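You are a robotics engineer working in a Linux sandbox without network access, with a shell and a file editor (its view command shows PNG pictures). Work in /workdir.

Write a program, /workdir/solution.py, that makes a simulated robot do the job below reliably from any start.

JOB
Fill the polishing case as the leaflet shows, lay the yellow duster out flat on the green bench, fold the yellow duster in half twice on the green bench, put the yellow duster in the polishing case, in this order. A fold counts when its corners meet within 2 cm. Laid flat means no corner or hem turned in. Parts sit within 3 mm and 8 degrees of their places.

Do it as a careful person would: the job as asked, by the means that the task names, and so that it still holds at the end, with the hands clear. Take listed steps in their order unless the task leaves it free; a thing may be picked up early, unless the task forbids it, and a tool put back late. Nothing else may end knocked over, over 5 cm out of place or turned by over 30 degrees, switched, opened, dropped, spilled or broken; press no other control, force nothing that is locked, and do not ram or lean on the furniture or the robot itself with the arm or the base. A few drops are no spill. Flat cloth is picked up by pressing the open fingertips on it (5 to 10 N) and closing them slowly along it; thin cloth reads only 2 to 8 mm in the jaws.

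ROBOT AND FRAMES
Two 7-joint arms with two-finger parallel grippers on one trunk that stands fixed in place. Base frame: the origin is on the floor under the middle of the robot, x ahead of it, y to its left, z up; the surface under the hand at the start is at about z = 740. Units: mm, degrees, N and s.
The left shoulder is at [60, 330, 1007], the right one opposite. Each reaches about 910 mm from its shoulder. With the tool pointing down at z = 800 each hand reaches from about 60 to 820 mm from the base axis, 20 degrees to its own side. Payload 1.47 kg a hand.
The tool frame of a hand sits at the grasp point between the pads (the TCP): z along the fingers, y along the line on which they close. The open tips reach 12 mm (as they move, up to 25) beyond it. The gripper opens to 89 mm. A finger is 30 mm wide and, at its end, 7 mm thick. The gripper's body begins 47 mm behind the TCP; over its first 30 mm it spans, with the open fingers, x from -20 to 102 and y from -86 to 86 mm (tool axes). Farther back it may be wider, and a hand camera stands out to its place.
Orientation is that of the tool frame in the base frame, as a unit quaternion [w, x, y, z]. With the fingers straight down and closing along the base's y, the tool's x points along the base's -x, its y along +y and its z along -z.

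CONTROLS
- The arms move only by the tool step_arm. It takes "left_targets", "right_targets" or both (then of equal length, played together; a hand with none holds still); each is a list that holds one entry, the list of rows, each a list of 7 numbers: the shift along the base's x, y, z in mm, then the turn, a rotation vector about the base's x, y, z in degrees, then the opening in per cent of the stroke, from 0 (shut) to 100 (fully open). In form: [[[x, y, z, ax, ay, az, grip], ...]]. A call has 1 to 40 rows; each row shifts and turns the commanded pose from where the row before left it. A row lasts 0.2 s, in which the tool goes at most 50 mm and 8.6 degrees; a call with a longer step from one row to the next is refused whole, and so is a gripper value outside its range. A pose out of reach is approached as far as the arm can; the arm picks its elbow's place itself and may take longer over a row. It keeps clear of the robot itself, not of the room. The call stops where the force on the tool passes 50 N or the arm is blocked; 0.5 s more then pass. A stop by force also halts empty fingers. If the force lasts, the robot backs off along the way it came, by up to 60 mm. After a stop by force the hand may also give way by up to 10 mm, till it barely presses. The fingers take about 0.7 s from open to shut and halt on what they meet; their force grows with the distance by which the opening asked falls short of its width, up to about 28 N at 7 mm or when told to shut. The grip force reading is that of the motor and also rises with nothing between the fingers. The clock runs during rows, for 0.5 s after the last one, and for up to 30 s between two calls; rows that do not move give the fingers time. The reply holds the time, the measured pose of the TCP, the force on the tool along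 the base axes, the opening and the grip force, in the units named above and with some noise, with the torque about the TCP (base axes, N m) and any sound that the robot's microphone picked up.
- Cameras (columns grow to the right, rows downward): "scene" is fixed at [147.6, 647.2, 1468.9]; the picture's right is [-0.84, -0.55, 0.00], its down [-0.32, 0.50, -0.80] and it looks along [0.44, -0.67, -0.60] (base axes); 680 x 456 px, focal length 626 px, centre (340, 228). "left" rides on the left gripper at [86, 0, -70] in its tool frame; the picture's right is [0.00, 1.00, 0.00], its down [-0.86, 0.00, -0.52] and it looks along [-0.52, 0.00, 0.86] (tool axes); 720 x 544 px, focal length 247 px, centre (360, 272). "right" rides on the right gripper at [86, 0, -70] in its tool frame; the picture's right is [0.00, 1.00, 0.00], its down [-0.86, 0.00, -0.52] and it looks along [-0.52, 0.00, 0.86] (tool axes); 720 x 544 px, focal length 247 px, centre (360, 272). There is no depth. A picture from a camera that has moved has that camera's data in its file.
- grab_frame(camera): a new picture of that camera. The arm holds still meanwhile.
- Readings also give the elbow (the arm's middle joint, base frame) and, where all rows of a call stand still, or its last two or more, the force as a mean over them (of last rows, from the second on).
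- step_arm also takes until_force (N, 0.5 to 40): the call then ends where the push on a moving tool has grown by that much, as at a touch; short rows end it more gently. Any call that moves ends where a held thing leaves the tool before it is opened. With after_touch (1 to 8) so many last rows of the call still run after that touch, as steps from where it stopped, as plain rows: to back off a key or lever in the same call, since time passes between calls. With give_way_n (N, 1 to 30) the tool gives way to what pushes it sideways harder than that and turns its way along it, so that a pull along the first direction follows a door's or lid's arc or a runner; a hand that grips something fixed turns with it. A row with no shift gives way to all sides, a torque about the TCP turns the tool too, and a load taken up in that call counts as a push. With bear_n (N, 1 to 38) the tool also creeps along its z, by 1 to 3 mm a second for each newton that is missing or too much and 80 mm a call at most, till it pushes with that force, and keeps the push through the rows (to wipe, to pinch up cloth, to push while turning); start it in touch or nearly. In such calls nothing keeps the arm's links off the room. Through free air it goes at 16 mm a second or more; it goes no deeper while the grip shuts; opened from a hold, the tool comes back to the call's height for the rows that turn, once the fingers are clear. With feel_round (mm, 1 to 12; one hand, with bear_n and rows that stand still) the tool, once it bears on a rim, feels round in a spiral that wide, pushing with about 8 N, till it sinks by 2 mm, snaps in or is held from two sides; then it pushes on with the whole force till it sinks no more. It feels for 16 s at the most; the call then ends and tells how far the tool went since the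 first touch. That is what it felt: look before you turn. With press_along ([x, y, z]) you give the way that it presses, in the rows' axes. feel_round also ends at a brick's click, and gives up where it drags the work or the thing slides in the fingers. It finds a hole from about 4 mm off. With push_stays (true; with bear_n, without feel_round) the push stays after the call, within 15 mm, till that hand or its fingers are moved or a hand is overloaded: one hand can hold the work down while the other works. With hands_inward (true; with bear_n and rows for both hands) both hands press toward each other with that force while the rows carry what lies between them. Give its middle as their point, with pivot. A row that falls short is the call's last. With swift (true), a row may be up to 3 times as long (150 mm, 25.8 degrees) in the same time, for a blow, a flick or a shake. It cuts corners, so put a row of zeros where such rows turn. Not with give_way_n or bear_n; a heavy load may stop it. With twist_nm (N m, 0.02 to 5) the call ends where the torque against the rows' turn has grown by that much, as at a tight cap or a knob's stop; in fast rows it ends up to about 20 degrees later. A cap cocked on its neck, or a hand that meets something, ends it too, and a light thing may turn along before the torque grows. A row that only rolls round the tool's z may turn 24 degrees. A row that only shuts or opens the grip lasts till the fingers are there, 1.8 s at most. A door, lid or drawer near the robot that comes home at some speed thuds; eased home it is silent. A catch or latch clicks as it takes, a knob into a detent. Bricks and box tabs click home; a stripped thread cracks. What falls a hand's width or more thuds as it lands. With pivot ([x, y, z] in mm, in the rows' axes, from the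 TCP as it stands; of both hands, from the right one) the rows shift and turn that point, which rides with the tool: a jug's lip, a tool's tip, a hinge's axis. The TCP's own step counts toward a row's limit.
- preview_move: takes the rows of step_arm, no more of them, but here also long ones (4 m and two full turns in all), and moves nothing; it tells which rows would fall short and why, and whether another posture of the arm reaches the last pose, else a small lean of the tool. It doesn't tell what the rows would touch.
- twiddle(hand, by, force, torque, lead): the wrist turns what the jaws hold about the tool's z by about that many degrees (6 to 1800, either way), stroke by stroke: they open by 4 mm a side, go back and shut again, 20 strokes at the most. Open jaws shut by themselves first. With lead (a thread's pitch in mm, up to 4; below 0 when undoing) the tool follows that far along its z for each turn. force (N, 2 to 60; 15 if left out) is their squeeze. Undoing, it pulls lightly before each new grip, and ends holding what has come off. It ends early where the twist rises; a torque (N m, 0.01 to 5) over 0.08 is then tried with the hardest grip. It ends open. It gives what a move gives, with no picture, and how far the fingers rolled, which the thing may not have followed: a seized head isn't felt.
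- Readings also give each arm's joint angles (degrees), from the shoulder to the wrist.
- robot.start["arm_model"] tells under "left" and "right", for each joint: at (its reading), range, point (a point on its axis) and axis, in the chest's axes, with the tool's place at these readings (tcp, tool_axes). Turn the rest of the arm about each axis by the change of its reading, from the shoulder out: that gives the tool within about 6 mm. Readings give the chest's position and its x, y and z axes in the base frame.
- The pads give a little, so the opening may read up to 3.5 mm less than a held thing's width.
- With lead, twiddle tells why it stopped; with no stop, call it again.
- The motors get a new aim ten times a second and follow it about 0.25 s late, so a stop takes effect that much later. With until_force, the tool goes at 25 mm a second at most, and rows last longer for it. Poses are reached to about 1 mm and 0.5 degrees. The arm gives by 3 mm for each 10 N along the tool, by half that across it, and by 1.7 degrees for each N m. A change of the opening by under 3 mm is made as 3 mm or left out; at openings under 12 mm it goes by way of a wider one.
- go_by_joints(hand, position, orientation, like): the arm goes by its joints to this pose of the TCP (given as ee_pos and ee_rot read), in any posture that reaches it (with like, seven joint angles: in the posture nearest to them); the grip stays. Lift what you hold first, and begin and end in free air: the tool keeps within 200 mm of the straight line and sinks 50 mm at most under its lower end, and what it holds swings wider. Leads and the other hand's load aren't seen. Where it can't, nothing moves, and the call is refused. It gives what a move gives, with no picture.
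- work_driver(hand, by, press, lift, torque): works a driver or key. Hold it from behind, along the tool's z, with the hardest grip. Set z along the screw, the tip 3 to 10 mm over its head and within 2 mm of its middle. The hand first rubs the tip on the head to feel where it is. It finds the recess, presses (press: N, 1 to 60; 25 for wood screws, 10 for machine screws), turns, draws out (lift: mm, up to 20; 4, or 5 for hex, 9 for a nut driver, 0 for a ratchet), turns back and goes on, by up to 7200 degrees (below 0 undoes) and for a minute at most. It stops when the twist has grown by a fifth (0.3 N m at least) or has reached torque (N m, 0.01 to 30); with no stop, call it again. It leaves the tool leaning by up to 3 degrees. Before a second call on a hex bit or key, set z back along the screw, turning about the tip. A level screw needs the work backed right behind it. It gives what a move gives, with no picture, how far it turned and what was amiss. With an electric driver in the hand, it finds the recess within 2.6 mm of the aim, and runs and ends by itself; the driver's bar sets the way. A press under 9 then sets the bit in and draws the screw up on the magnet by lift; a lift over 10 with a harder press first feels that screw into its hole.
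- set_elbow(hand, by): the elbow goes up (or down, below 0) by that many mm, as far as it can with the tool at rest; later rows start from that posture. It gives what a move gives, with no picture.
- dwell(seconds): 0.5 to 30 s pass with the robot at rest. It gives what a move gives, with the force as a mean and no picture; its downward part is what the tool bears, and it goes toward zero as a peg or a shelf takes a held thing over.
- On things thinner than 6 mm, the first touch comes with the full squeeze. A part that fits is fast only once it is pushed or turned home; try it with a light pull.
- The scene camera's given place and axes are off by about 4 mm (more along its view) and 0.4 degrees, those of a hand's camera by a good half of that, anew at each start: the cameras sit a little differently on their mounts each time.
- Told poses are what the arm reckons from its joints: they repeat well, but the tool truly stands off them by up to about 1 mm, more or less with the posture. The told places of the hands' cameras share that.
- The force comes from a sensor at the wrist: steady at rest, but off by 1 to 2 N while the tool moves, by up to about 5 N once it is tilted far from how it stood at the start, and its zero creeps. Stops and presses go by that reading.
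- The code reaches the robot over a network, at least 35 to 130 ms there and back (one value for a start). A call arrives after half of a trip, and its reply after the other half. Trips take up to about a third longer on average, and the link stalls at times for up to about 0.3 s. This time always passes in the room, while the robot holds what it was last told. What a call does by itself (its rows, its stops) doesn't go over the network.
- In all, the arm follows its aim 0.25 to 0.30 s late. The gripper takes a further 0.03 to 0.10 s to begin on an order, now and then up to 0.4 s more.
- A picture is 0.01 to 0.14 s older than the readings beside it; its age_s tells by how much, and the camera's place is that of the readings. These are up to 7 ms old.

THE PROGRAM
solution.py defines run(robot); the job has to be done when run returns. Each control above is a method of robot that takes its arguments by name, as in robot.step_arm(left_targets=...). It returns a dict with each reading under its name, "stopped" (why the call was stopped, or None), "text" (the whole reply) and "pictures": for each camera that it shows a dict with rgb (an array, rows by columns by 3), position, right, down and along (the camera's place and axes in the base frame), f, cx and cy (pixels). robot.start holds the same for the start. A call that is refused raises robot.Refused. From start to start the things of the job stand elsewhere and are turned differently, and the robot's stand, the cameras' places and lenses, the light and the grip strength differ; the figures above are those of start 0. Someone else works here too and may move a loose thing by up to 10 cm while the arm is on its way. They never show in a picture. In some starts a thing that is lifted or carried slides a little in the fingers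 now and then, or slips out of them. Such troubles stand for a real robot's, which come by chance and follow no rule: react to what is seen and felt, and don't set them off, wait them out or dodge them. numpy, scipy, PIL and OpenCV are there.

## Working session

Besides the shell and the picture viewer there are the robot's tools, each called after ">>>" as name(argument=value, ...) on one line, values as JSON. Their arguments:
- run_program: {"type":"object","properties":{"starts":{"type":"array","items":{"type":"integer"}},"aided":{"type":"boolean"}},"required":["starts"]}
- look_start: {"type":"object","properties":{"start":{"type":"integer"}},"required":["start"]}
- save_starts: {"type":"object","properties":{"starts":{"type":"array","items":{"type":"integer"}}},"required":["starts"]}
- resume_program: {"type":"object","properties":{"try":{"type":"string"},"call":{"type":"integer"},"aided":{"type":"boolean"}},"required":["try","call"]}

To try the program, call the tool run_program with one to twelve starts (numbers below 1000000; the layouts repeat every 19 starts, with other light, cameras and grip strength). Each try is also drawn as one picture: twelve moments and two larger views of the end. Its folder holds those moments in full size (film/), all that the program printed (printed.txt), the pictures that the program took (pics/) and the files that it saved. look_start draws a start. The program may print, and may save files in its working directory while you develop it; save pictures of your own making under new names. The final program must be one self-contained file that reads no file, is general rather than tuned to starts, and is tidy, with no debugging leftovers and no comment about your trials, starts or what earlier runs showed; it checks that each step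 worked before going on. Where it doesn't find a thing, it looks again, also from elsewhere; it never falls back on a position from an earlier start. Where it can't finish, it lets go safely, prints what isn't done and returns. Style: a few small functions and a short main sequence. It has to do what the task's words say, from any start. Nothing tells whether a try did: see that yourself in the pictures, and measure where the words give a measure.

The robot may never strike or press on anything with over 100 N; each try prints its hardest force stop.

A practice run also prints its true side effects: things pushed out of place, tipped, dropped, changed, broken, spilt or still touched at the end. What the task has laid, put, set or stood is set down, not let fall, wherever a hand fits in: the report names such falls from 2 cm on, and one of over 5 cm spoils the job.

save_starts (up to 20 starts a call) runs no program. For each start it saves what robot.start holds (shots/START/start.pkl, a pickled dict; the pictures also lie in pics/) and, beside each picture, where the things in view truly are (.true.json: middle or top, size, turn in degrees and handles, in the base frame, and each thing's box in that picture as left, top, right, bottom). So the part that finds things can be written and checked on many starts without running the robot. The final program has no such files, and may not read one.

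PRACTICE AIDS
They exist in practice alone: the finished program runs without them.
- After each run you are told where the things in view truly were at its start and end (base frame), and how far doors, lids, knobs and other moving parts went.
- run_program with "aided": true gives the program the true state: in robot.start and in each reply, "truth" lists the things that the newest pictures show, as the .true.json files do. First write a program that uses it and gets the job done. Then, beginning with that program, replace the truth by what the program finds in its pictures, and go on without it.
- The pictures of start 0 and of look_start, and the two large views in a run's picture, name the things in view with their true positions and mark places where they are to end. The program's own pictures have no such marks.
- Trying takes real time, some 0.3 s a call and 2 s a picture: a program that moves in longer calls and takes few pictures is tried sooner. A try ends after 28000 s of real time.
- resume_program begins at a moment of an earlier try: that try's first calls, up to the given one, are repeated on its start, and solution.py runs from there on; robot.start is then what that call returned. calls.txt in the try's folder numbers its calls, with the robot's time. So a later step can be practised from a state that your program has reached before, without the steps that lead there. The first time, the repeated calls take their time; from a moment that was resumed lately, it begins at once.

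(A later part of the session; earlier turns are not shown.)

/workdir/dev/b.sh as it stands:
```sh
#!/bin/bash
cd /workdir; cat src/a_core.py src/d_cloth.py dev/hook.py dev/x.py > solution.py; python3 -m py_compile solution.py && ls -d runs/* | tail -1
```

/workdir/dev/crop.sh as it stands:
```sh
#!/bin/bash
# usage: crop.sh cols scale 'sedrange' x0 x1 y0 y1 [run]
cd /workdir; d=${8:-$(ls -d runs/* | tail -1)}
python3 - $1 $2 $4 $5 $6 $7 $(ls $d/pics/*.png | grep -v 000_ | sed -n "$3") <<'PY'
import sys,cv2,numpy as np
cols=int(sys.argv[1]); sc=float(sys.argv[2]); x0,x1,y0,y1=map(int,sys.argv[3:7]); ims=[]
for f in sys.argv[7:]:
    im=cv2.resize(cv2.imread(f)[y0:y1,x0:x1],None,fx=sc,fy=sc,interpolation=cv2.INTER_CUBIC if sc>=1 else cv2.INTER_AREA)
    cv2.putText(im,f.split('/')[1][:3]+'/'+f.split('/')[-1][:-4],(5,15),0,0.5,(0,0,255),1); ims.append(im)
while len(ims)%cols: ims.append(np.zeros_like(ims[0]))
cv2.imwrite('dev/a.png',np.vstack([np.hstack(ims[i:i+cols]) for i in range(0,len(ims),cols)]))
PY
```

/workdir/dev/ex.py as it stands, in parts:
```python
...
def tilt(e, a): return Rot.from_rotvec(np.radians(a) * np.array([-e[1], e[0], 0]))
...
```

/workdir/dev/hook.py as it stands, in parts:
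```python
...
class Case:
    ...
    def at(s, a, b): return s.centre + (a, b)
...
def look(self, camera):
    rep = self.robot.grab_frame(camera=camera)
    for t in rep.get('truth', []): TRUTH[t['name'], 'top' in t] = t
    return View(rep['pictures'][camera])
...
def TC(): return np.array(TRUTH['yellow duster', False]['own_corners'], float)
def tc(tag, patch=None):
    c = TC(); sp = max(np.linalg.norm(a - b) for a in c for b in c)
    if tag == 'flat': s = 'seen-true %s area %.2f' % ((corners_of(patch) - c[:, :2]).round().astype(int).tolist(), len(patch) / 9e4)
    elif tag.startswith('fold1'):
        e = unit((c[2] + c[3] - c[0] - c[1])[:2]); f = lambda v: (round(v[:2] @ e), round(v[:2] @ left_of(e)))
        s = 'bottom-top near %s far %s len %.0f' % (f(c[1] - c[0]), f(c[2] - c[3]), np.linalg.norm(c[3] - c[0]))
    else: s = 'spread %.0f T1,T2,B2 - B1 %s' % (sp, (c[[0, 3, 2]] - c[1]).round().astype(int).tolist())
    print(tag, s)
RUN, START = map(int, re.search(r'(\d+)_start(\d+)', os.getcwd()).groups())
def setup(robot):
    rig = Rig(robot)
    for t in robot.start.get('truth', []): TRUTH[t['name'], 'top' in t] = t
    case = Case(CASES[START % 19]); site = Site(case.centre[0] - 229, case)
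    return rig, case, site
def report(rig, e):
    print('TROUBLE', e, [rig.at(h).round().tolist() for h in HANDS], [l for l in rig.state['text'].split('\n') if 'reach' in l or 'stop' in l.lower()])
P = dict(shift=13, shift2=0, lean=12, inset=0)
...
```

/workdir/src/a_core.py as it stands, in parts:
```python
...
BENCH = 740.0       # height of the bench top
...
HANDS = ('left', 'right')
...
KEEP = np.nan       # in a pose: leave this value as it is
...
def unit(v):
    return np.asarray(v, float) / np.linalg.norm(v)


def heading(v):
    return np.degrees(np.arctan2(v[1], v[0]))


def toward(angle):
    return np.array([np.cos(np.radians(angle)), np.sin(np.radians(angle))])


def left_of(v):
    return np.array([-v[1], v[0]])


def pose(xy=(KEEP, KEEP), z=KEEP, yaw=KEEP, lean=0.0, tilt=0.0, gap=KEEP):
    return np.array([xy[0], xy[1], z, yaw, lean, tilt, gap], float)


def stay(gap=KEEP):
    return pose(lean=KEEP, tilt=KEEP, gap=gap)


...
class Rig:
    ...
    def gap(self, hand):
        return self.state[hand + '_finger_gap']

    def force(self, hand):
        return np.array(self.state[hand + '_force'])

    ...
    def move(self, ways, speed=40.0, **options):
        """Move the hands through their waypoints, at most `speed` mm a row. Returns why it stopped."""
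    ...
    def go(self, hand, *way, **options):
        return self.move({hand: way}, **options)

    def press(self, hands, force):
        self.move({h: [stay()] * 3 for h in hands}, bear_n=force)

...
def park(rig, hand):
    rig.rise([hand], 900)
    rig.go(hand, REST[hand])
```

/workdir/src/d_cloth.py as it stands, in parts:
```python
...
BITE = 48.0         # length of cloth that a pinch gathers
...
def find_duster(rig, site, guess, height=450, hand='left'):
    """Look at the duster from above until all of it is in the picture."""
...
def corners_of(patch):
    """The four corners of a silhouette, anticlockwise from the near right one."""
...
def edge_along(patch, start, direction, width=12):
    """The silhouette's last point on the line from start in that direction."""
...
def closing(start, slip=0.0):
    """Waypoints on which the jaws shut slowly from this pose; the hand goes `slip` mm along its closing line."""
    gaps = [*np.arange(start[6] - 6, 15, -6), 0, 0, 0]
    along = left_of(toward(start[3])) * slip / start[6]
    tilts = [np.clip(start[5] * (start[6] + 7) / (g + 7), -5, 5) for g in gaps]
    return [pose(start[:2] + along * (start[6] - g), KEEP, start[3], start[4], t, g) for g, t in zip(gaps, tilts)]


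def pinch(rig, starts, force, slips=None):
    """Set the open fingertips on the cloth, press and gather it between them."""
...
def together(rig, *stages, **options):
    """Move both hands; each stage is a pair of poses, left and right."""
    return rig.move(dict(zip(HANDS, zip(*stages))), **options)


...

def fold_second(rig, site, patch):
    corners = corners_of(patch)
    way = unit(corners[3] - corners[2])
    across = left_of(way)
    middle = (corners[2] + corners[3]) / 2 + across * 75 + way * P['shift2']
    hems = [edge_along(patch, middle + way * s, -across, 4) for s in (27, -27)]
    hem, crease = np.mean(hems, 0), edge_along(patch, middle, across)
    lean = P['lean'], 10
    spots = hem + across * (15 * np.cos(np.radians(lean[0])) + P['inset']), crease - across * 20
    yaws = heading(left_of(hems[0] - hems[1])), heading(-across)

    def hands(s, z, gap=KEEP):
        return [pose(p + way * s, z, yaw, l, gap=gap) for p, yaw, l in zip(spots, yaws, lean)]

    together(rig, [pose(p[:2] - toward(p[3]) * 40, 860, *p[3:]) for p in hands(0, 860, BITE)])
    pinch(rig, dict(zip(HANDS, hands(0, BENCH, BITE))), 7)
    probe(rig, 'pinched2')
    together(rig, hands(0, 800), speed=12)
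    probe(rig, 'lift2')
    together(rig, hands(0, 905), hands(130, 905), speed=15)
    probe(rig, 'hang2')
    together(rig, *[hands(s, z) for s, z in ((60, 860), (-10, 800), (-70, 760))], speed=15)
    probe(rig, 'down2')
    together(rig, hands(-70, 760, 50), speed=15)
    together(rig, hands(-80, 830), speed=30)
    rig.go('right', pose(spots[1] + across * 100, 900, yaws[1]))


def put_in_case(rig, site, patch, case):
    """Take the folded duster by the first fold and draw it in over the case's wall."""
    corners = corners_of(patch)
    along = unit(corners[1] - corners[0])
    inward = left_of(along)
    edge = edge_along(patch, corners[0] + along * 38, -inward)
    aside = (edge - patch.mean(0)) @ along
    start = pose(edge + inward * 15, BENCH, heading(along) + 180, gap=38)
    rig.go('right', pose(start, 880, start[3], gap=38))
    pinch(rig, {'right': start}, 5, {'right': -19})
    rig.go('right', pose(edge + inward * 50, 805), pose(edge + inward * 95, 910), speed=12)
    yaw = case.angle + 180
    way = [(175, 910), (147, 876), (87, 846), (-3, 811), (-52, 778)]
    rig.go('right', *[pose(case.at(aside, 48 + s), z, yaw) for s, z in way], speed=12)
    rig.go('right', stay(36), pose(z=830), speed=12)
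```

>>> resume_program(try="053_start5", call=42, aided=true)

```text
start 5: the program ran to its end; ended at 162 s after 34 calls; force stops 0; side effects: none; picture: runs/054_start5/film.png
truly, at the start (base frame, mm): white compound bar middle [340.0, -250.0, 783.0], turned -78.0 degrees; red compound bar middle [324.0, -108.0, 783.0], turned -90.0 degrees; blue compound bar middle [334.0, -201.0, 783.0], turned -146.0 degrees; hard buffing wheel middle [298.0, -312.0, 762.0], turned 99.0 degrees; yellow duster middle [607.0, 356.0, 753.0], its own corners [[511.0, 260.0, 741.0], [724.0, 306.0, 741.0], [690.0, 459.0, 741.0], [493.0, 420.0, 741.0]], 40% lying open; green bench top [645.0, -92.0, 740.0], turned -90.0 degrees; polishing case top [484.0, -117.0, 758.0], turned -90.0 degrees; polishing case middle [484.0, -165.0, 779.0], turned -90.0 degrees; polishing board middle [442.0, -165.0, 746.0], turned -90.0 degrees; polishing leaflet middle [756.0, -65.0, 873.0], turned -88.0 degrees
truly, at the end (base frame, mm): red compound bar middle [324.0, -108.0, 783.0], turned -90.0 degrees; blue compound bar middle [334.0, -201.0, 783.0], turned -146.0 degrees; hard buffing wheel middle [298.0, -312.0, 762.0], turned 99.0 degrees; yellow duster middle [461.0, 105.0, 749.0], its own corners [[376.0, 169.0, 741.0], [361.0, 102.0, 742.0], [351.0, 120.0, 741.0], [401.0, 149.0, 741.0]], 30% lying open; green bench top [645.0, -92.0, 740.0], turned -90.0 degrees; polishing case top [484.0, -117.0, 758.0], turned -90.0 degrees; polishing board middle [442.0, -165.0, 746.0], turned -90.0 degrees; polishing case middle [484.0, -165.0, 779.0], turned -90.0 degrees; polishing leaflet middle [756.0, -65.0, 873.0], turned -88.0 degrees
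flat seen-true [[3, 1], [3, -2], [4, 1], [3, 0]] area 1.00
hang1 2.3 2.0 B-T z near 3 far -1 [767.0, 770.0, 770.0, 771.0]
fold1 held bottom-top near (7, -12) far (7, -7) len 303
fold1 bottom-top near (7, -12) far (7, -7) len 303
hang2 2.3 4.4 spread 57 T1,T2,B2 - B1 [[3, 53, 21], [10, 50, 26], [30, 28, -8]]
down2 2.3 4.4 spread 68 T1,T2,B2 - B1 [[13, 67, -1], [38, 49, -1], [-12, 18, -1]]
fold2 spread 69 T1,T2,B2 - B1 [[15, 67, -1], [40, 47, -1], [-10, 18, -1]]
```

>>> resume_program(try="053_start0", call=26, aided=true)

```text
start 0: the program ran to its end; ended at 123 s after 34 calls; force stops 0; side effects: none; picture: runs/055_start0/film.png
truly, at the start (base frame, mm): white compound bar middle [391.0, -273.0, 783.0], turned 133.0 degrees; red compound bar middle [359.0, -195.0, 783.0], turned 77.0 degrees; blue compound bar middle [365.0, -415.0, 783.0], turned 171.0 degrees; hard buffing wheel middle [329.0, -339.0, 758.0], turned -69.0 degrees; yellow duster middle [709.0, 323.0, 753.0], its own corners [[586.0, 264.0, 741.0], [803.0, 238.0, 741.0], [821.0, 393.0, 741.0], [621.0, 420.0, 741.0]], 40% lying open; green bench top [695.0, -192.0, 740.0], turned -90.0 degrees; polishing case top [534.0, -217.0, 758.0], turned -90.0 degrees; polishing case middle [534.0, -265.0, 779.0], turned -90.0 degrees; polishing board middle [492.0, -265.0, 746.0], turned -90.0 degrees
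truly, at the end (base frame, mm): red compound bar middle [359.0, -195.0, 783.0], turned 77.0 degrees; hard buffing wheel middle [329.0, -339.0, 758.0], turned -69.0 degrees; yellow duster middle [511.0, 14.0, 749.0], its own corners [[428.0, 82.0, 741.0], [418.0, 45.0, 741.0], [396.0, 9.0, 741.0], [459.0, 56.0, 741.0]], 31% lying open; polishing board middle [492.0, -265.0, 746.0], turned -90.0 degrees; polishing case middle [534.0, -265.0, 779.0], turned -90.0 degrees; red tape gun middle [694.0, 579.0, 769.0], turned 10.0 degrees; polishing leaflet middle [838.0, -199.0, 873.0], turned -104.0 degrees
flat seen-true [[-3, -1], [0, -3], [3, 0], [-1, 3]] area 1.01
hang1 2.0 2.4 B-T z near 3 far -3 [766.0, 769.0, 769.0, 772.0]
fold1 held bottom-top near (5, -14) far (7, -7) len 301
fold1 bottom-top near (5, -14) far (7, -7) len 301
hang2 2.4 2.8 spread 64 T1,T2,B2 - B1 [[2, 26, 11], [6, 20, 18], [24, -27, -18]]
down2 2.4 2.8 spread 78 T1,T2,B2 - B1 [[7, 37, 0], [40, 12, 0], [-22, -35, 0]]
fold2 spread 80 T1,T2,B2 - B1 [[10, 37, 0], [41, 11, 0], [-22, -36, 0]]
```

>>> resume_program(try="053_start1", call=26, aided=true)

```text
start 1: the program ran to its end; ended at 106 s after 20 calls; force stops 0; side effects: lk duster is still touched; picture: runs/056_start1/film.png
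truly, at the start (base frame, mm): white compound bar middle [390.0, -189.0, 771.0], turned -172.0 degrees; red compound bar middle [431.0, -245.0, 783.0], turned -28.0 degrees; blue compound bar middle [379.0, -531.0, 771.0], turned -52.0 degrees; hard buffing wheel middle [423.0, -460.0, 762.0], turned -90.0 degrees; yellow duster middle [714.0, 233.0, 753.0], its own corners [[601.0, 157.0, 741.0], [819.0, 162.0, 741.0], [814.0, 319.0, 741.0], [613.0, 317.0, 741.0]], 40% lying open; green bench top [745.0, -292.0, 740.0], turned -90.0 degrees; polishing case top [584.0, -318.0, 758.0], turned -90.0 degrees; polishing case middle [584.0, -365.0, 779.0], turned -90.0 degrees; polishing board middle [542.0, -365.0, 746.0], turned -90.0 degrees
truly, at the end (base frame, mm): white compound bar middle [390.0, -189.0, 771.0], turned -172.0 degrees; red compound bar middle [431.0, -245.0, 783.0], turned -28.0 degrees; blue compound bar middle [379.0, -531.0, 771.0], turned -52.0 degrees; hard buffing wheel middle [423.0, -460.0, 762.0], turned -90.0 degrees; yellow duster middle [538.0, 39.0, 743.0], its own corners [[389.0, 83.0, 742.0], [393.0, 76.0, 741.0], [644.0, 142.0, 741.0], [625.0, 144.0, 741.0]], 47% lying open; green bench top [745.0, -292.0, 740.0], turned -90.0 degrees; polishing case top [584.0, -318.0, 758.0], turned -90.0 degrees; polishing board middle [542.0, -365.0, 746.0], turned -90.0 degrees; polishing case middle [584.0, -365.0, 779.0], turned -90.0 degrees
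truly, parts that move: brown carton right bottom flap turns from 90 (shut) to 0 (open) degrees: -0 at the start, -0 to -0 on the way, -0 at the end
flat seen-true [[3, 0], [3, -1], [3, -1], [4, -1]] area 0.98
hang1 2.3 2.3 B-T z near 3 far -5 [767.0, 770.0, 768.0, 773.0]
fold1 held bottom-top near (6, -13) far (5, -4) len 303
fold1 bottom-top near (6, -13) far (5, -4) len 303
TROUBLE the pinch caught no cloth [[522.0, 83.0, 745.0, 283.0, 12.0, 0.0, 0.0], [537.0, -33.0, 743.0, 98.0, 10.0, -0.0, 0.0]] []
```

```bash
cd /workdir; cat > dev/x.py <<'EOF'
def trial(rig, site, tilt, out, F=8, lane=25, G=48, slip=-0.5, sched=1):
    c = TC(); e = unit((c[2] + c[3] - c[0] - c[1])[:2]); pr = (c[2] - c[3])[:2]
    way = -e; across = left_of(way)
    far = c[2, :2] + across * (lane - 8)
    start = pose(far + way * (G / 2 - out), BENCH, heading(across), 0, -tilt, G)
    rig.go('left', pose(start, 790, *start[3:]), pose(start, 748, *start[3:]), stay(), stay())
    T = lambda: np.array(rig.state['left_wrist_torque']); t0 = T(); f0 = rig.force('left'); log = []
    def rep():
        t = T() - t0; f = rig.force('left') - f0
        off = (1000 * (np.array([-t[1], t[0]]) @ -way) + 24 * (f[:2] @ way)) / f[2]
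        log.append('z%.1f s%.1f' % (rig.at('left')[2], off / (rig.gap('left') / 2 + 3.5))); rig.look('left')
    rig.go('left', pose(start, 742, *start[3:])); rig.press(['left'], F); rep()
    ws = closing(start, slip * G)
    if sched == 0:
        for w in ws: w[5] = -tilt
    for k in (0, 2, 4): rig.go('left', *(ws[k:k + 2] if k < 4 else ws[4:]), bear_n=F); rep()
    g = rig.gap('left'); p = rig.at('left')
    rig.go('left', pose(p[:2] + way * 15, 775), speed=12); rig.look('left'); d = TC()
    print('tilt %.1f out %d lane %d F %d slip %.1f sch %d | prot %.0f side %.0f | %s gap %.1f B2 moved %s B2-T2 %s %s' % (tilt, out, lane, F, slip, sched, pr @ e, pr @ left_of(e), ' '.join(log), g, (d[2] - c[2]).round().tolist(), (d[2] - d[3]).round().astype(int).tolist(), 'OK' if d[2, 2] > 755 else 'FAIL'))
def run(robot):
    rig, case, site = setup(robot); rig.look('left')
    V = {57: (1.1, -6), 58: (1.1, -6, 14), 59: (2.0, 3, 20), 60: (2.4, 3, 8, 25, 48, 0.5)}
    trial(rig, site, *V[RUN])
EOF
dev/b.sh
```

```text
runs/056_start1
```

>>> resume_program(try="048_start5", call=39, aided=true)

```text
start 5: the program ran to its end; ended at 102 s after 13 calls; force stops 0; side effects: lk duster is still touched; picture: runs/057_start5/film.png
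truly, at the start (base frame, mm): white compound bar middle [340.0, -250.0, 783.0], turned -78.0 degrees; red compound bar middle [324.0, -108.0, 783.0], turned -90.0 degrees; blue compound bar middle [334.0, -201.0, 783.0], turned -146.0 degrees; hard buffing wheel middle [298.0, -312.0, 762.0], turned 99.0 degrees; yellow duster middle [607.0, 356.0, 753.0], its own corners [[511.0, 260.0, 741.0], [724.0, 306.0, 741.0], [690.0, 459.0, 741.0], [493.0, 420.0, 741.0]], 40% lying open; green bench top [645.0, -92.0, 740.0], turned -90.0 degrees; polishing case top [484.0, -117.0, 758.0], turned -90.0 degrees; polishing case middle [484.0, -165.0, 779.0], turned -90.0 degrees; polishing board middle [442.0, -165.0, 746.0], turned -90.0 degrees; polishing leaflet middle [756.0, -65.0, 873.0], turned -88.0 degrees
truly, at the end (base frame, mm): white compound bar middle [340.0, -250.0, 783.0], turned -78.0 degrees; red compound bar middle [324.0, -108.0, 783.0], turned -90.0 degrees; blue compound bar middle [334.0, -201.0, 783.0], turned -146.0 degrees; hard buffing wheel middle [298.0, -312.0, 762.0], turned 99.0 degrees; yellow duster middle [440.0, 147.0, 746.0], its own corners [[279.0, 195.0, 742.0], [290.0, 186.0, 741.0], [570.0, 227.0, 741.0], [517.0, 228.0, 769.0]], 48% lying open; green bench top [645.0, -92.0, 740.0], turned -90.0 degrees; polishing case top [484.0, -117.0, 758.0], turned -90.0 degrees; polishing board middle [442.0, -165.0, 746.0], turned -90.0 degrees; polishing case middle [484.0, -165.0, 779.0], turned -90.0 degrees; polishing leaflet middle [756.0, -65.0, 873.0], turned -88.0 degrees
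tilt 1.1 out -6 lane 25 F 8 slip -0.5 sch 1 | prot 10 side -8 | z740.1 s-0.1 z741.6 s0.2 z742.7 s0.7 z742.2 s-0.2 gap 2.3 B2 moved [-21.0, -3.0, 0.0] B2-T2 [53, -1, -28] FAIL
```

>>> resume_program(try="048_start5", call=39, aided=true)

```text
start 5: the program ran to its end; ended at 102 s after 13 calls; force stops 0; side effects: lk duster is still touched; picture: runs/058_start5/film.png
truly, at the start (base frame, mm): white compound bar middle [340.0, -250.0, 783.0], turned -78.0 degrees; red compound bar middle [324.0, -108.0, 783.0], turned -90.0 degrees; blue compound bar middle [334.0, -201.0, 783.0], turned -146.0 degrees; hard buffing wheel middle [298.0, -312.0, 762.0], turned 99.0 degrees; yellow duster middle [607.0, 356.0, 753.0], its own corners [[511.0, 260.0, 741.0], [724.0, 306.0, 741.0], [690.0, 459.0, 741.0], [493.0, 420.0, 741.0]], 40% lying open; green bench top [645.0, -92.0, 740.0], turned -90.0 degrees; polishing case top [484.0, -117.0, 758.0], turned -90.0 degrees; polishing case middle [484.0, -165.0, 779.0], turned -90.0 degrees; polishing board middle [442.0, -165.0, 746.0], turned -90.0 degrees; polishing leaflet middle [756.0, -65.0, 873.0], turned -88.0 degrees
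truly, at the end (base frame, mm): white compound bar middle [340.0, -250.0, 783.0], turned -78.0 degrees; red compound bar middle [324.0, -108.0, 783.0], turned -90.0 degrees; blue compound bar middle [334.0, -201.0, 783.0], turned -146.0 degrees; hard buffing wheel middle [298.0, -312.0, 762.0], turned 99.0 degrees; yellow duster middle [440.0, 147.0, 746.0], its own corners [[282.0, 197.0, 742.0], [292.0, 188.0, 741.0], [548.0, 226.0, 741.0], [513.0, 227.0, 764.0]], 46% lying open; green bench top [645.0, -92.0, 740.0], turned -90.0 degrees; polishing case top [484.0, -117.0, 758.0], turned -90.0 degrees; polishing board middle [442.0, -165.0, 746.0], turned -90.0 degrees; polishing case middle [484.0, -165.0, 779.0], turned -90.0 degrees; polishing leaflet middle [756.0, -65.0, 873.0], turned -88.0 degrees
tilt 1.1 out -6 lane 25 F 14 slip -0.5 sch 1 | prot 10 side -8 | z739.9 s-0.4 z741.5 s0.2 z742.4 s0.8 z742.4 s0.3 gap 2.3 B2 moved [-43.0, -4.0, 0.0] B2-T2 [35, -1, -23] FAIL
```

>>> resume_program(try="048_start5", call=39, aided=true)

```text
start 5: the program crashed; ended at 102 s after 12 calls; force stops 0; side effects: lk duster is still touched; picture: runs/059_start5/film.png
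truly, at the start (base frame, mm): white compound bar middle [340.0, -250.0, 783.0], turned -78.0 degrees; red compound bar middle [324.0, -108.0, 783.0], turned -90.0 degrees; blue compound bar middle [334.0, -201.0, 783.0], turned -146.0 degrees; hard buffing wheel middle [298.0, -312.0, 762.0], turned 99.0 degrees; yellow duster middle [607.0, 356.0, 753.0], its own corners [[511.0, 260.0, 741.0], [724.0, 306.0, 741.0], [690.0, 459.0, 741.0], [493.0, 420.0, 741.0]], 40% lying open; green bench top [645.0, -92.0, 740.0], turned -90.0 degrees; polishing case top [484.0, -117.0, 758.0], turned -90.0 degrees; polishing case middle [484.0, -165.0, 779.0], turned -90.0 degrees; polishing board middle [442.0, -165.0, 746.0], turned -90.0 degrees; polishing leaflet middle [756.0, -65.0, 873.0], turned -88.0 degrees
truly, at the end (base frame, mm): white compound bar middle [340.0, -250.0, 783.0], turned -78.0 degrees; red compound bar middle [324.0, -108.0, 783.0], turned -90.0 degrees; blue compound bar middle [334.0, -201.0, 783.0], turned -146.0 degrees; hard buffing wheel middle [298.0, -312.0, 762.0], turned 99.0 degrees; yellow duster middle [432.0, 143.0, 746.0], its own corners [[269.0, 191.0, 742.0], [280.0, 182.0, 741.0], [516.0, 224.0, 757.0], [525.0, 225.0, 778.0]], 47% lying open; green bench top [645.0, -92.0, 740.0], turned -90.0 degrees; polishing case top [484.0, -117.0, 758.0], turned -90.0 degrees; polishing board middle [442.0, -165.0, 746.0], turned -90.0 degrees; polishing case middle [484.0, -165.0, 779.0], turned -90.0 degrees; polishing leaflet middle [756.0, -65.0, 873.0], turned -88.0 degrees
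Traceback (most recent call last):
  File "solution.py", line 447, in run
    trial(rig, site, *V[RUN])
    ~~~~~^^^^^^^^^^^^^^^^^^^^
  File "solution.py", line 442, in trial
    rig.go('left', pose(p[:2] + way * 15, 775), speed=12); rig.look('left'); d = TC()
    ~~~~~~^^^^^^^^^^^^^^^^^^^^^^^^^^^^^^^^^^^^^^^^^^^^^^^
  File "solution.py", line 150, in go
    return self.move({hand: way}, **options)
           ~~~~~~~~~^^^^^^^^^^^^^^^^^^^^^^^^
  File "solution.py", line 146, in move
    raise Trouble(f'the {missed[0]} hand did not get there: {self.state["stopped"] or "out of reach"}')
<run_path>.Trouble: the left hand did not get there: out of reach
```

>>> resume_program(try="048_start5", call=39, aided=true)

```text
start 5: the program ran to its end; ended at 103 s after 13 calls; force stops 0; side effects: lk duster is still touched; picture: runs/060_start5/film.png
truly, at the start (base frame, mm): white compound bar middle [340.0, -250.0, 783.0], turned -78.0 degrees; red compound bar middle [324.0, -108.0, 783.0], turned -90.0 degrees; blue compound bar middle [334.0, -201.0, 783.0], turned -146.0 degrees; hard buffing wheel middle [298.0, -312.0, 762.0], turned 99.0 degrees; yellow duster middle [607.0, 356.0, 753.0], its own corners [[511.0, 260.0, 741.0], [724.0, 306.0, 741.0], [690.0, 459.0, 741.0], [493.0, 420.0, 741.0]], 40% lying open; green bench top [645.0, -92.0, 740.0], turned -90.0 degrees; polishing case top [484.0, -117.0, 758.0], turned -90.0 degrees; polishing case middle [484.0, -165.0, 779.0], turned -90.0 degrees; polishing board middle [442.0, -165.0, 746.0], turned -90.0 degrees; polishing leaflet middle [756.0, -65.0, 873.0], turned -88.0 degrees
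truly, at the end (base frame, mm): white compound bar middle [340.0, -250.0, 783.0], turned -78.0 degrees; red compound bar middle [324.0, -108.0, 783.0], turned -90.0 degrees; blue compound bar middle [334.0, -201.0, 783.0], turned -146.0 degrees; hard buffing wheel middle [298.0, -312.0, 762.0], turned 99.0 degrees; yellow duster middle [483.0, 159.0, 747.0], its own corners [[324.0, 222.0, 742.0], [333.0, 212.0, 741.0], [577.0, 229.0, 765.0], [579.0, 217.0, 787.0]], 47% lying open; green bench top [645.0, -92.0, 740.0], turned -90.0 degrees; polishing case top [484.0, -117.0, 758.0], turned -90.0 degrees; polishing board middle [442.0, -165.0, 746.0], turned -90.0 degrees; polishing case middle [484.0, -165.0, 779.0], turned -90.0 degrees; polishing leaflet middle [756.0, -65.0, 873.0], turned -88.0 degrees
tilt 2.4 out 3 lane 25 F 8 slip 0.5 sch 1 | prot 10 side -8 | z739.4 s-0.3 z740.7 s-0.3 z741.7 s-0.0 z741.9 s-0.6 gap 8.5 B2 moved [-14.0, -1.0, 24.0] B2-T2 [-2, 12, -22] OK
```

```bash
cd /workdir; python3 - <<'EOF'
import cv2,glob,numpy as np
rows=[]
for r in (57,58,59,60):
    fs=[f for f in sorted(glob.glob(f'runs/0{r}_start5/pics/*.png')) if '000_' not in f]
    fs=fs[-5:] if r!=59 else fs[-4:]+fs[-1:]
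    rows.append(np.hstack([cv2.resize(cv2.imread(f)[225:365,250:470],None,fx=1.4,fy=1.4,interpolation=cv2.INTER_CUBIC) for f in fs]))
cv2.imwrite('dev/a.png',np.vstack(rows))
EOF
```

```text
(no output)
```

View /workdir/dev/a.png

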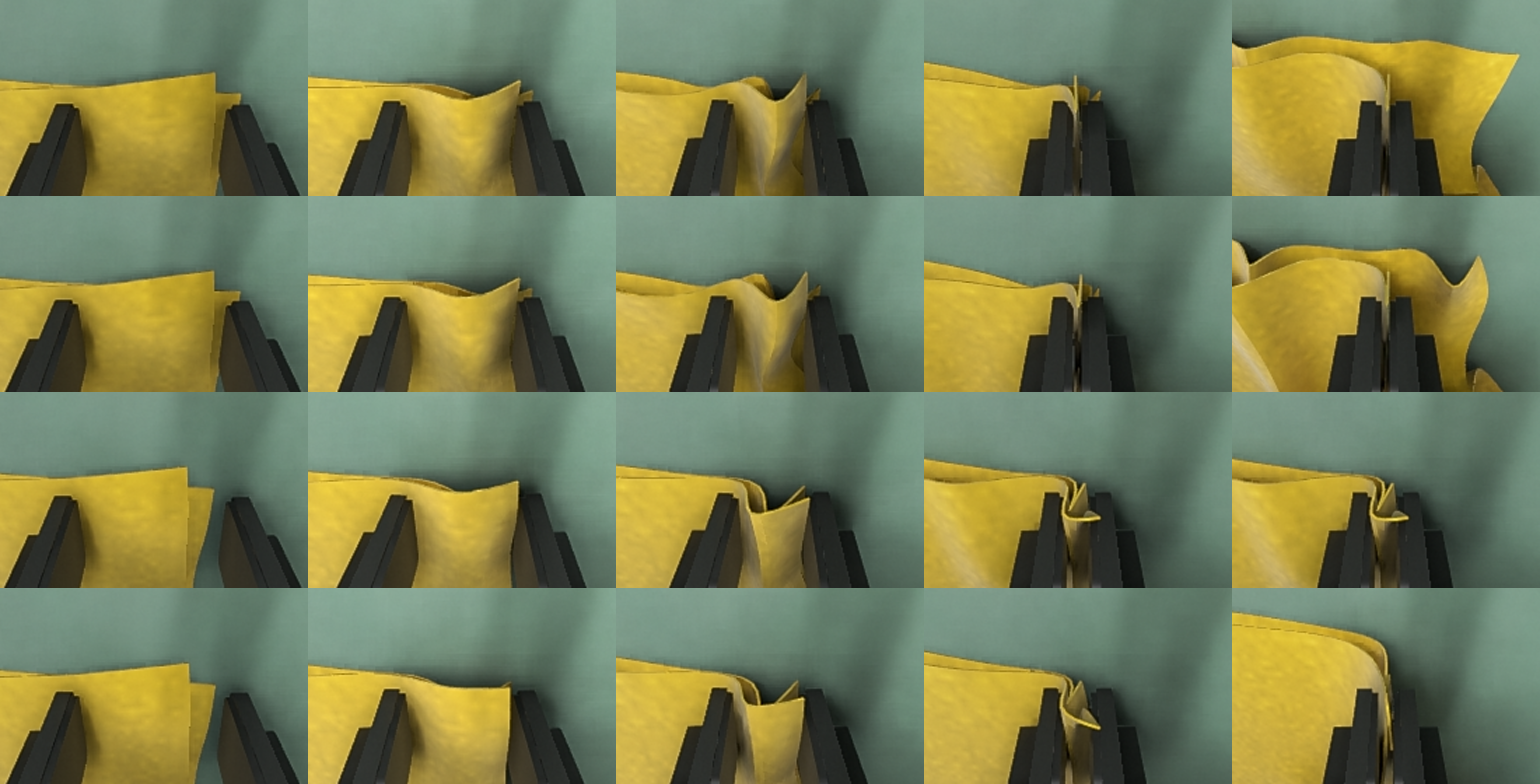

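```bash
cd /workdir; python3 - <<'EOF'
p='src/d_cloth.py'; s=open(p).read()
a=s.index('def fold_second'); b=s.index('def put_in_case')
s=s[:a]+'''def fold_second(rig, site, patch):
    """Take the strip's far end, both layers, and lay it over on the near end."""
    corners = corners_of(patch)
    way = unit(corners[3] - corners[2])
    across = left_of(way)
    width = (edge_along(patch, corners[2] + way * 30, across) - corners[2]) @ across
    lanes = {'left': P['lane'], 'right': width - 22}
    far = {h: edge_along(patch, corners[2] + across * lanes[h], -way, 15) for h in HANDS}
    near = {h: edge_along(patch, corners[3] + across * lanes[h], way) for h in HANDS}
    yaw = {'left': heading(across), 'right': heading(-across)}
    lean, ahead = {'left': 0, 'right': 10}, {'left': -1, 'right': 1}
    drawn = (0.5 + P['slip']) * (BITE - 8)

    def hands(share, z, tilt, more=0.0, gap=KEEP):
        """Poses at that share of the way, `more` mm further on, pointing back by tilt."""
        return [pose(far[h] + (near[h] - far[h]) * share + way * more, z, yaw[h], lean[h], -tilt * ahead[h], gap)
                for h in HANDS]

    starts = dict(zip(HANDS, hands(0, BENCH, 0, BITE / 2 - P['out'], BITE)))
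    starts['left'][5] = P['tilt'] * ahead['left']
    starts['right'][5] = P['tiltr'] * ahead['right']
    rig.move({h: [pose(p[:2] + toward(p[3]) * -40, 860, *p[3:])] for h, p in starts.items()})
    pinch(rig, starts, P['F'], {h: -ahead[h] * BITE * P['slip'] for h in HANDS})
    probe(rig, 'pinched2')
    together(rig, hands(0, 790, 0, 56 - drawn), speed=12, until_force=40)
    probe(rig, 'lift2')
    together(rig, hands(0.32, 835, 0, -drawn), hands(0.5, 850, 5, -drawn), hands(0.68, 825, 20, -drawn),
             hands(1, P['zrel'], P['trel'], -P['short'] - drawn), speed=12)
    probe(rig, 'down2')
    together(rig, hands(1, P['zrel'], P['trel'], -P['short'] - drawn, 40), speed=12)
    together(rig, hands(1, P['zrel'] + 40, P['trel'], 40 - P['short'] - drawn), speed=8)
    together(rig, hands(1, 830, 0, -70 - drawn, 0), speed=30)
    probe(rig, 'let2')
    rig.go('right', pose(near['right'] + across * 100, 900, yaw['right']))
    rig.go('left', *[pose(near['left'] + way * (s - drawn), z) for s, z in ((-70, 750), (20, 748), (20, 860))], speed=10)


'''+s[b:]
open(p,'w').write(s)
EOF
cat >> dev/hook.py <<'EOF'
P.update(lane=25, slip=0.5, out=4, tilt=2.2, tiltr=1.5, F=12, zrel=768, trel=40, short=38)
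def probe(rig, tag):
    rig.look('left'); c = TC(); g = '%.1f %.1f' % (rig.gap('left'), rig.gap('right'))
    if tag == 'hang1': print(tag, g, 'B-T z near %.0f far %.0f' % (c[1, 2] - c[0, 2], c[2, 2] - c[3, 2]))
    elif tag == 'lift2': print(tag, g, 'B2 z', c[2, 2], 'T2 z', c[3, 2], 'near end moved', (c[0] - P['c0'][0]).round().tolist())
    elif tag == 'let2': tc(tag)
EOF
cat > dev/x.py <<'EOF'
def run(robot):
    rig, case, site = setup(robot)
    try:
        rig.look('left'); c = TC()
        patch = find_duster(rig, site, c[:, :2].mean(0) - (0, 75), 300); tc('fold1'); P['c0'] = TC()
        fold_second(rig, site, patch)
        park(rig, 'left')
        patch = find_duster(rig, site, site.strip, 280, 'right'); tc('fold2')
    except Trouble as e: report(rig, e)
EOF
dev/b.sh; for r in 046_start9 047_start3 048_start0 054_start5 055_start0 056_start1; do echo $r $(grep grab runs/$r/calls.txt | awk '{printf "%s ",$1}'); done
```

```text
runs/060_start5
046_start9 3 4 6 12 20 28 39 45 50 56 65
047_start3 3 4 6 12 20 28 36 47
048_start0 3 4 6 12 20 28 39
054_start5 4 10 18 26 34 42 44 49 51 53 58 63 65 67 69 76
055_start0 4 10 18 26 28 33 35 37 42 47 49 51 53 60
056_start1 4 10 18 26 28 33 35 37 42
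```

>>> resume_program(try="048_start5", call=39, aided=true)

```text
start 5: the program ran to its end; ended at 118 s after 15 calls; force stops 0; side effects: none; picture: runs/061_start5/film.png
truly, at the start (base frame, mm): white compound bar middle [340.0, -250.0, 783.0], turned -78.0 degrees; red compound bar middle [324.0, -108.0, 783.0], turned -90.0 degrees; blue compound bar middle [334.0, -201.0, 783.0], turned -146.0 degrees; hard buffing wheel middle [298.0, -312.0, 762.0], turned 99.0 degrees; yellow duster middle [607.0, 356.0, 753.0], its own corners [[511.0, 260.0, 741.0], [724.0, 306.0, 741.0], [690.0, 459.0, 741.0], [493.0, 420.0, 741.0]], 40% lying open; green bench top [645.0, -92.0, 740.0], turned -90.0 degrees; polishing case top [484.0, -117.0, 758.0], turned -90.0 degrees; polishing case middle [484.0, -165.0, 779.0], turned -90.0 degrees; polishing board middle [442.0, -165.0, 746.0], turned -90.0 degrees; polishing leaflet middle [756.0, -65.0, 873.0], turned -88.0 degrees
truly, at the end (base frame, mm): white compound bar middle [340.0, -250.0, 783.0], turned -78.0 degrees; yellow duster middle [419.0, 145.0, 746.0], its own corners [[314.0, 217.0, 741.0], [324.0, 185.0, 741.0], [396.0, 196.0, 744.0], [335.0, 195.0, 743.0]], 31% lying open; green bench top [645.0, -92.0, 740.0], turned -90.0 degrees; polishing case top [484.0, -117.0, 758.0], turned -90.0 degrees; polishing board middle [442.0, -165.0, 746.0], turned -90.0 degrees; polishing case middle [484.0, -165.0, 779.0], turned -90.0 degrees; polishing leaflet middle [757.0, -65.0, 873.0], turned -89.0 degrees
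fold1 bottom-top near (9, -11) far (10, -8) len 301
lift2 1.6 2.0 B2 z 750.0 T2 z 803.0 near end moved [41.0, 20.0, -1.0]
TROUBLE the left hand did not get there: out of reach [[365.0, 182.0, 820.0, 278.0, -0.0, 19.0, 0.0], [398.0, 76.0, 823.0, 98.0, 10.0, -13.0, 0.0]] ['left hand out of reach, approached as far as the arm can: row 4 (row 4: the arm would meet the other arm; short by 12.0 mm and 5.0 degrees)']
```

>>> resume_program(try="054_start5", call=58, aided=true)

```text
start 5: the program ran to its end; ended at 167 s after 22 calls; force stops 0; side effects: none; picture: runs/062_start5/film.png
truly, at the start (base frame, mm): white compound bar middle [340.0, -250.0, 783.0], turned -78.0 degrees; red compound bar middle [324.0, -108.0, 783.0], turned -90.0 degrees; blue compound bar middle [334.0, -201.0, 783.0], turned -146.0 degrees; hard buffing wheel middle [298.0, -312.0, 762.0], turned 99.0 degrees; yellow duster middle [607.0, 356.0, 753.0], its own corners [[511.0, 260.0, 741.0], [724.0, 306.0, 741.0], [690.0, 459.0, 741.0], [493.0, 420.0, 741.0]], 40% lying open; green bench top [645.0, -92.0, 740.0], turned -90.0 degrees; polishing case top [484.0, -117.0, 758.0], turned -90.0 degrees; polishing case middle [484.0, -165.0, 779.0], turned -90.0 degrees; polishing board middle [442.0, -165.0, 746.0], turned -90.0 degrees; polishing leaflet middle [756.0, -65.0, 873.0], turned -88.0 degrees
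truly, at the end (base frame, mm): red compound bar middle [324.0, -108.0, 783.0], turned -90.0 degrees; yellow duster middle [408.0, 108.0, 744.0], its own corners [[333.0, 173.0, 741.0], [341.0, 162.0, 741.0], [322.0, 164.0, 748.0], [318.0, 167.0, 747.0]], 29% lying open; green bench top [645.0, -92.0, 740.0], turned -90.0 degrees; polishing case top [484.0, -117.0, 758.0], turned -90.0 degrees; polishing board middle [442.0, -165.0, 746.0], turned -90.0 degrees; polishing case middle [484.0, -165.0, 779.0], turned -90.0 degrees; polishing leaflet middle [757.0, -64.0, 873.0], turned -89.0 degrees
fold1 bottom-top near (7, -12) far (7, -7) len 303
lift2 4.8 2.9 B2 z 779.0 T2 z 780.0 near end moved [49.0, 8.0, 0.0]
let2 spread 24 T1,T2,B2 - B1 [[-8, 11, 0], [-23, 5, 6], [-17, 3, 9]]
fold2 spread 24 T1,T2,B2 - B1 [[-8, 11, 0], [-23, 5, 6], [-19, 2, 7]]
```

>>> resume_program(try="055_start0", call=42, aided=true)

```text
start 0: the program ran to its end; ended at 127 s after 22 calls; force stops 0; side effects: none; picture: runs/063_start0/film.png
truly, at the start (base frame, mm): white compound bar middle [391.0, -273.0, 783.0], turned 133.0 degrees; red compound bar middle [359.0, -195.0, 783.0], turned 77.0 degrees; blue compound bar middle [365.0, -415.0, 783.0], turned 171.0 degrees; hard buffing wheel middle [329.0, -339.0, 758.0], turned -69.0 degrees; yellow duster middle [709.0, 323.0, 753.0], its own corners [[586.0, 264.0, 741.0], [803.0, 238.0, 741.0], [821.0, 393.0, 741.0], [621.0, 420.0, 741.0]], 40% lying open; green bench top [695.0, -192.0, 740.0], turned -90.0 degrees; polishing case top [534.0, -217.0, 758.0], turned -90.0 degrees; polishing case middle [534.0, -265.0, 779.0], turned -90.0 degrees; polishing board middle [492.0, -265.0,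 746.0], turned -90.0 degrees
truly, at the end (base frame, mm): white compound bar middle [391.0, -273.0, 783.0], turned 133.0 degrees; red compound bar middle [359.0, -195.0, 783.0], turned 77.0 degrees; blue compound bar middle [365.0, -415.0, 783.0], turned 171.0 degrees; hard buffing wheel middle [329.0, -339.0, 758.0], turned -69.0 degrees; yellow duster middle [461.0, 26.0, 744.0], its own corners [[379.0, 95.0, 742.0], [389.0, 86.0, 741.0], [379.0, 74.0, 751.0], [375.0, 80.0, 747.0]], 28% lying open; green bench top [695.0, -192.0, 740.0], turned -90.0 degrees; polishing board middle [492.0, -265.0, 746.0], turned -90.0 degrees; polishing case middle [534.0, -265.0, 779.0], turned -90.0 degrees; red tape gun middle [694.0, 579.0, 769.0], turned 10.0 degrees; polishing leaflet middle [838.0, -199.0, 873.0], turned -104.0 degrees
fold1 bottom-top near (5, -14) far (7, -7) len 301
lift2 5.2 2.0 B2 z 779.0 T2 z 782.0 near end moved [45.0, 19.0, 0.0]
let2 spread 31 T1,T2,B2 - B1 [[-10, 9, 1], [-14, -6, 6], [-4, -13, 22]]
fold2 spread 23 T1,T2,B2 - B1 [[-10, 9, 1], [-14, -6, 6], [-10, -12, 10]]
```

```bash
cd /workdir; cat > dev/x.py <<'EOF'
def mid(rig, F, G, lane=22, lean=0, slip=0, at=0.5):
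    c = TC(); way = unit((c[0] + c[1] - c[2] - c[3])[:2]); across = left_of(way)
    L = lambda c: np.array([np.linalg.norm(c[2] - c[1]), np.linalg.norm(c[3] - c[0])])
    m = ((c[0] + c[1]) * (1 - at) + (c[2] + c[3]) * at)[:2] / 2 + across * (lane + 5)
    start = pose(m, BENCH, heading(across), lean, 0, G)
    rig.go('left', pose(start, 790, *start[3:]), pose(start, 743 + .26 * lean, *start[3:])); rig.press(['left'], F); z0 = rig.at('left')[2]
    rig.go('left', *closing(start, slip * G), bear_n=F); g = rig.gap('left'); z1 = rig.at('left')[2]
    rig.look('left'); d = TC()
    rig.go('left', pose(z=775, lean=lean), until_force=40); rig.go('left', pose(z=775, lean=lean)); rig.look('left'); d2 = TC()
    print('F %d G %d lane %d lean %d slip %.1f| z %.1f %.1f gap %.1f  shortening B,T shut %s lifted %s' % (F, G, lane, lean, slip, z0, z1, g, (L(c) - L(d)).round(), (L(c) - L(d2)).round()), end=' ')
    rig.go('left', pose(z=743, lean=lean)); rig.press(['left'], 4)
    rig.go('left', *[pose(m, KEEP, start[3], lean, 0, gg) for gg in np.arange(14, G + 16, 8)], bear_n=4)
    rig.go('left', pose(z=800), until_force=40); rig.look('left'); tc('fold1')
def run(robot):
    rig, case, site = setup(robot); rig.look('left'); tc('fold1')
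    for a in [(20, 48), (30, 48), (20, 66), (10, 66), (20, 48, 22, 0, 0.5), (10, 48)]: mid(rig, *a)
EOF
dev/b.sh
```

```text
runs/063_start0
```

>>> resume_program(try="054_start5", call=58, aided=true)

```text
start 5: the program ran to its end; ended at 257 s after 73 calls; force stops 0; side effects: none; picture: runs/064_start5/film.png
truly, at the start (base frame, mm): white compound bar middle [340.0, -250.0, 783.0], turned -78.0 degrees; red compound bar middle [324.0, -108.0, 783.0], turned -90.0 degrees; blue compound bar middle [334.0, -201.0, 783.0], turned -146.0 degrees; hard buffing wheel middle [298.0, -312.0, 762.0], turned 99.0 degrees; yellow duster middle [607.0, 356.0, 753.0], its own corners [[511.0, 260.0, 741.0], [724.0, 306.0, 741.0], [690.0, 459.0, 741.0], [493.0, 420.0, 741.0]], 40% lying open; green bench top [645.0, -92.0, 740.0], turned -90.0 degrees; polishing case top [484.0, -117.0, 758.0], turned -90.0 degrees; polishing case middle [484.0, -165.0, 779.0], turned -90.0 degrees; polishing board middle [442.0, -165.0, 746.0], turned -90.0 degrees; polishing leaflet middle [756.0, -65.0, 873.0], turned -88.0 degrees
truly, at the end (base frame, mm): white compound bar middle [340.0, -250.0, 783.0], turned -78.0 degrees; red compound bar middle [324.0, -108.0, 783.0], turned -90.0 degrees; blue compound bar middle [334.0, -201.0, 783.0], turned -146.0 degrees; hard buffing wheel middle [298.0, -312.0, 762.0], turned 99.0 degrees; yellow duster middle [452.0, 174.0, 747.0], its own corners [[311.0, 160.0, 741.0], [339.0, 145.0, 741.0], [458.0, 317.0, 741.0], [441.0, 276.0, 742.0]], 45% lying open; green bench top [645.0, -92.0, 740.0], turned -90.0 degrees; polishing case top [484.0, -117.0, 758.0], turned -90.0 degrees; polishing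 board middle [442.0, -165.0, 746.0], turned -90.0 degrees; polishing case middle [484.0, -165.0, 779.0], turned -90.0 degrees; polishing leaflet middle [756.0, -65.0, 873.0], turned -88.0 degrees
fold1 bottom-top near (7, -12) far (7, -7) len 303
F 20 G 48 lane 22 lean 0 slip 0.0| z 740.2 742.3 gap 2.3  shortening B,T shut [18. 63.] lifted [15. 77.] fold1 bottom-top near (-13, -29) far (47, -29) len 237
F 30 G 48 lane 22 lean 0 slip 0.0| z 739.5 742.5 gap 4.0  shortening B,T shut [17. 16.] lifted [11. 14.] fold1 bottom-top near (-14, -32) far (43, -29) len 242
F 20 G 66 lane 22 lean 0 slip 0.0| z 736.3 742.3 gap 2.9  shortening B,T shut [48. 69.] lifted [61. 87.] fold1 bottom-top near (-15, -30) far (30, 4) len 207
F 10 G 66 lane 22 lean 0 slip 0.0| z 736.8 742.6 gap 4.8  shortening B,T shut [41. 36.] lifted [47. 62.] fold1 bottom-top near (17, -31) far (36, 7) len 208
F 20 G 48 lane 22 lean 0 slip 0.5| z 739.4 741.9 gap 3.2  shortening B,T shut [35. 45.] lifted [36. 73.] fold1 bottom-top near (10, -31) far (49, 3) len 207
F 10 G 48 lane 22 lean 0 slip 0.0| z 740.4 742.6 gap 3.2  shortening B,T shut [43. 45.] lifted [45. 48.] fold1 bottom-top near (7, -31) far (42, 14) len 174
```

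```bash
cd /workdir; dev/crop.sh 6 1.15 '2,$p' 250 470 215 385
```

```text
(no output)
```

View /workdir/dev/a.png

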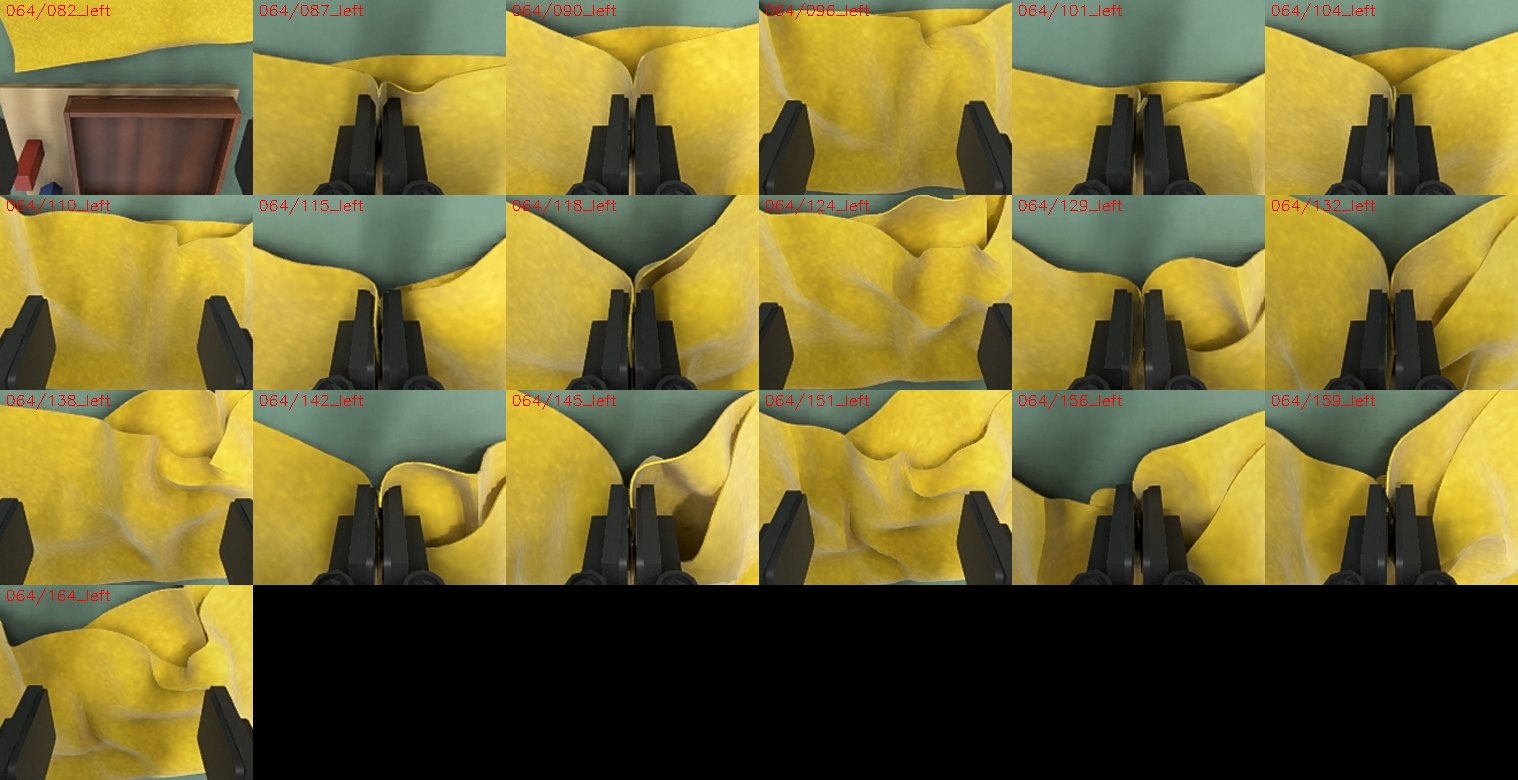

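```bash
cd /workdir; cat > dev/x.py <<'EOF'
def run(robot):
    rig, case, site = setup(robot); rig.look('left'); tc('fold1'); c = TC()
    patch = find_duster(rig, site, c[:, :2].mean(0) - (0, 75), 300)
    corners = corners_of(patch)
    way = unit(corners[3] - corners[2]); across = left_of(way)
    middle = (corners[0] + corners[1]) / 2
    crease = edge_along(patch, middle - across * 30, across)
    lean, inset = {65: (0, 17), 66: (-30, 17), 67: (20, 17)}[RUN]
    spot = crease - across * inset; yaw = heading(-across)
    rig.go('left', pose(spot - across * 330, 850, heading(across), lean=25))
    rig.go('right', pose(spot, 860, yaw, gap=48))
    pinch(rig, {'right': pose(spot, BENCH, yaw, gap=48)}, 8); rig.look('left')
    rig.go('right', pose(spot - across * 10, 790), until_force=40); rig.look('left')
    rig.go('right', pose(spot - across * 30, 860, lean=lean / 2), speed=12); rig.look('left')
    rig.go('right', pose(spot - across * 60, 970, lean=lean), stay(), stay(), speed=12); rig.look('left'); tc('hang')
    rig.go('right', pose(spot - across * 60 + way * 130, 970, lean=lean), stay(), stay(), stay(), speed=12); rig.look('left')
    rig.go('right', *[pose(spot - across * a + way * s, z, lean=l) for a, s, z, l in ((45, 60, 890, lean), (20, -20, 810, lean / 2), (0, -80, 762, 0))], speed=12); rig.look('left'); tc('down')
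    rig.go('right', stay(50), stay(), pose(z=830), speed=12)
    rig.go('right', pose(spot + across * 100, 900))
    patch = find_duster(rig, site, TC()[:, :2].mean(0) + (60, -60), 280); tc('fold2')
EOF
dev/b.sh
```

```text
runs/064_start5
```

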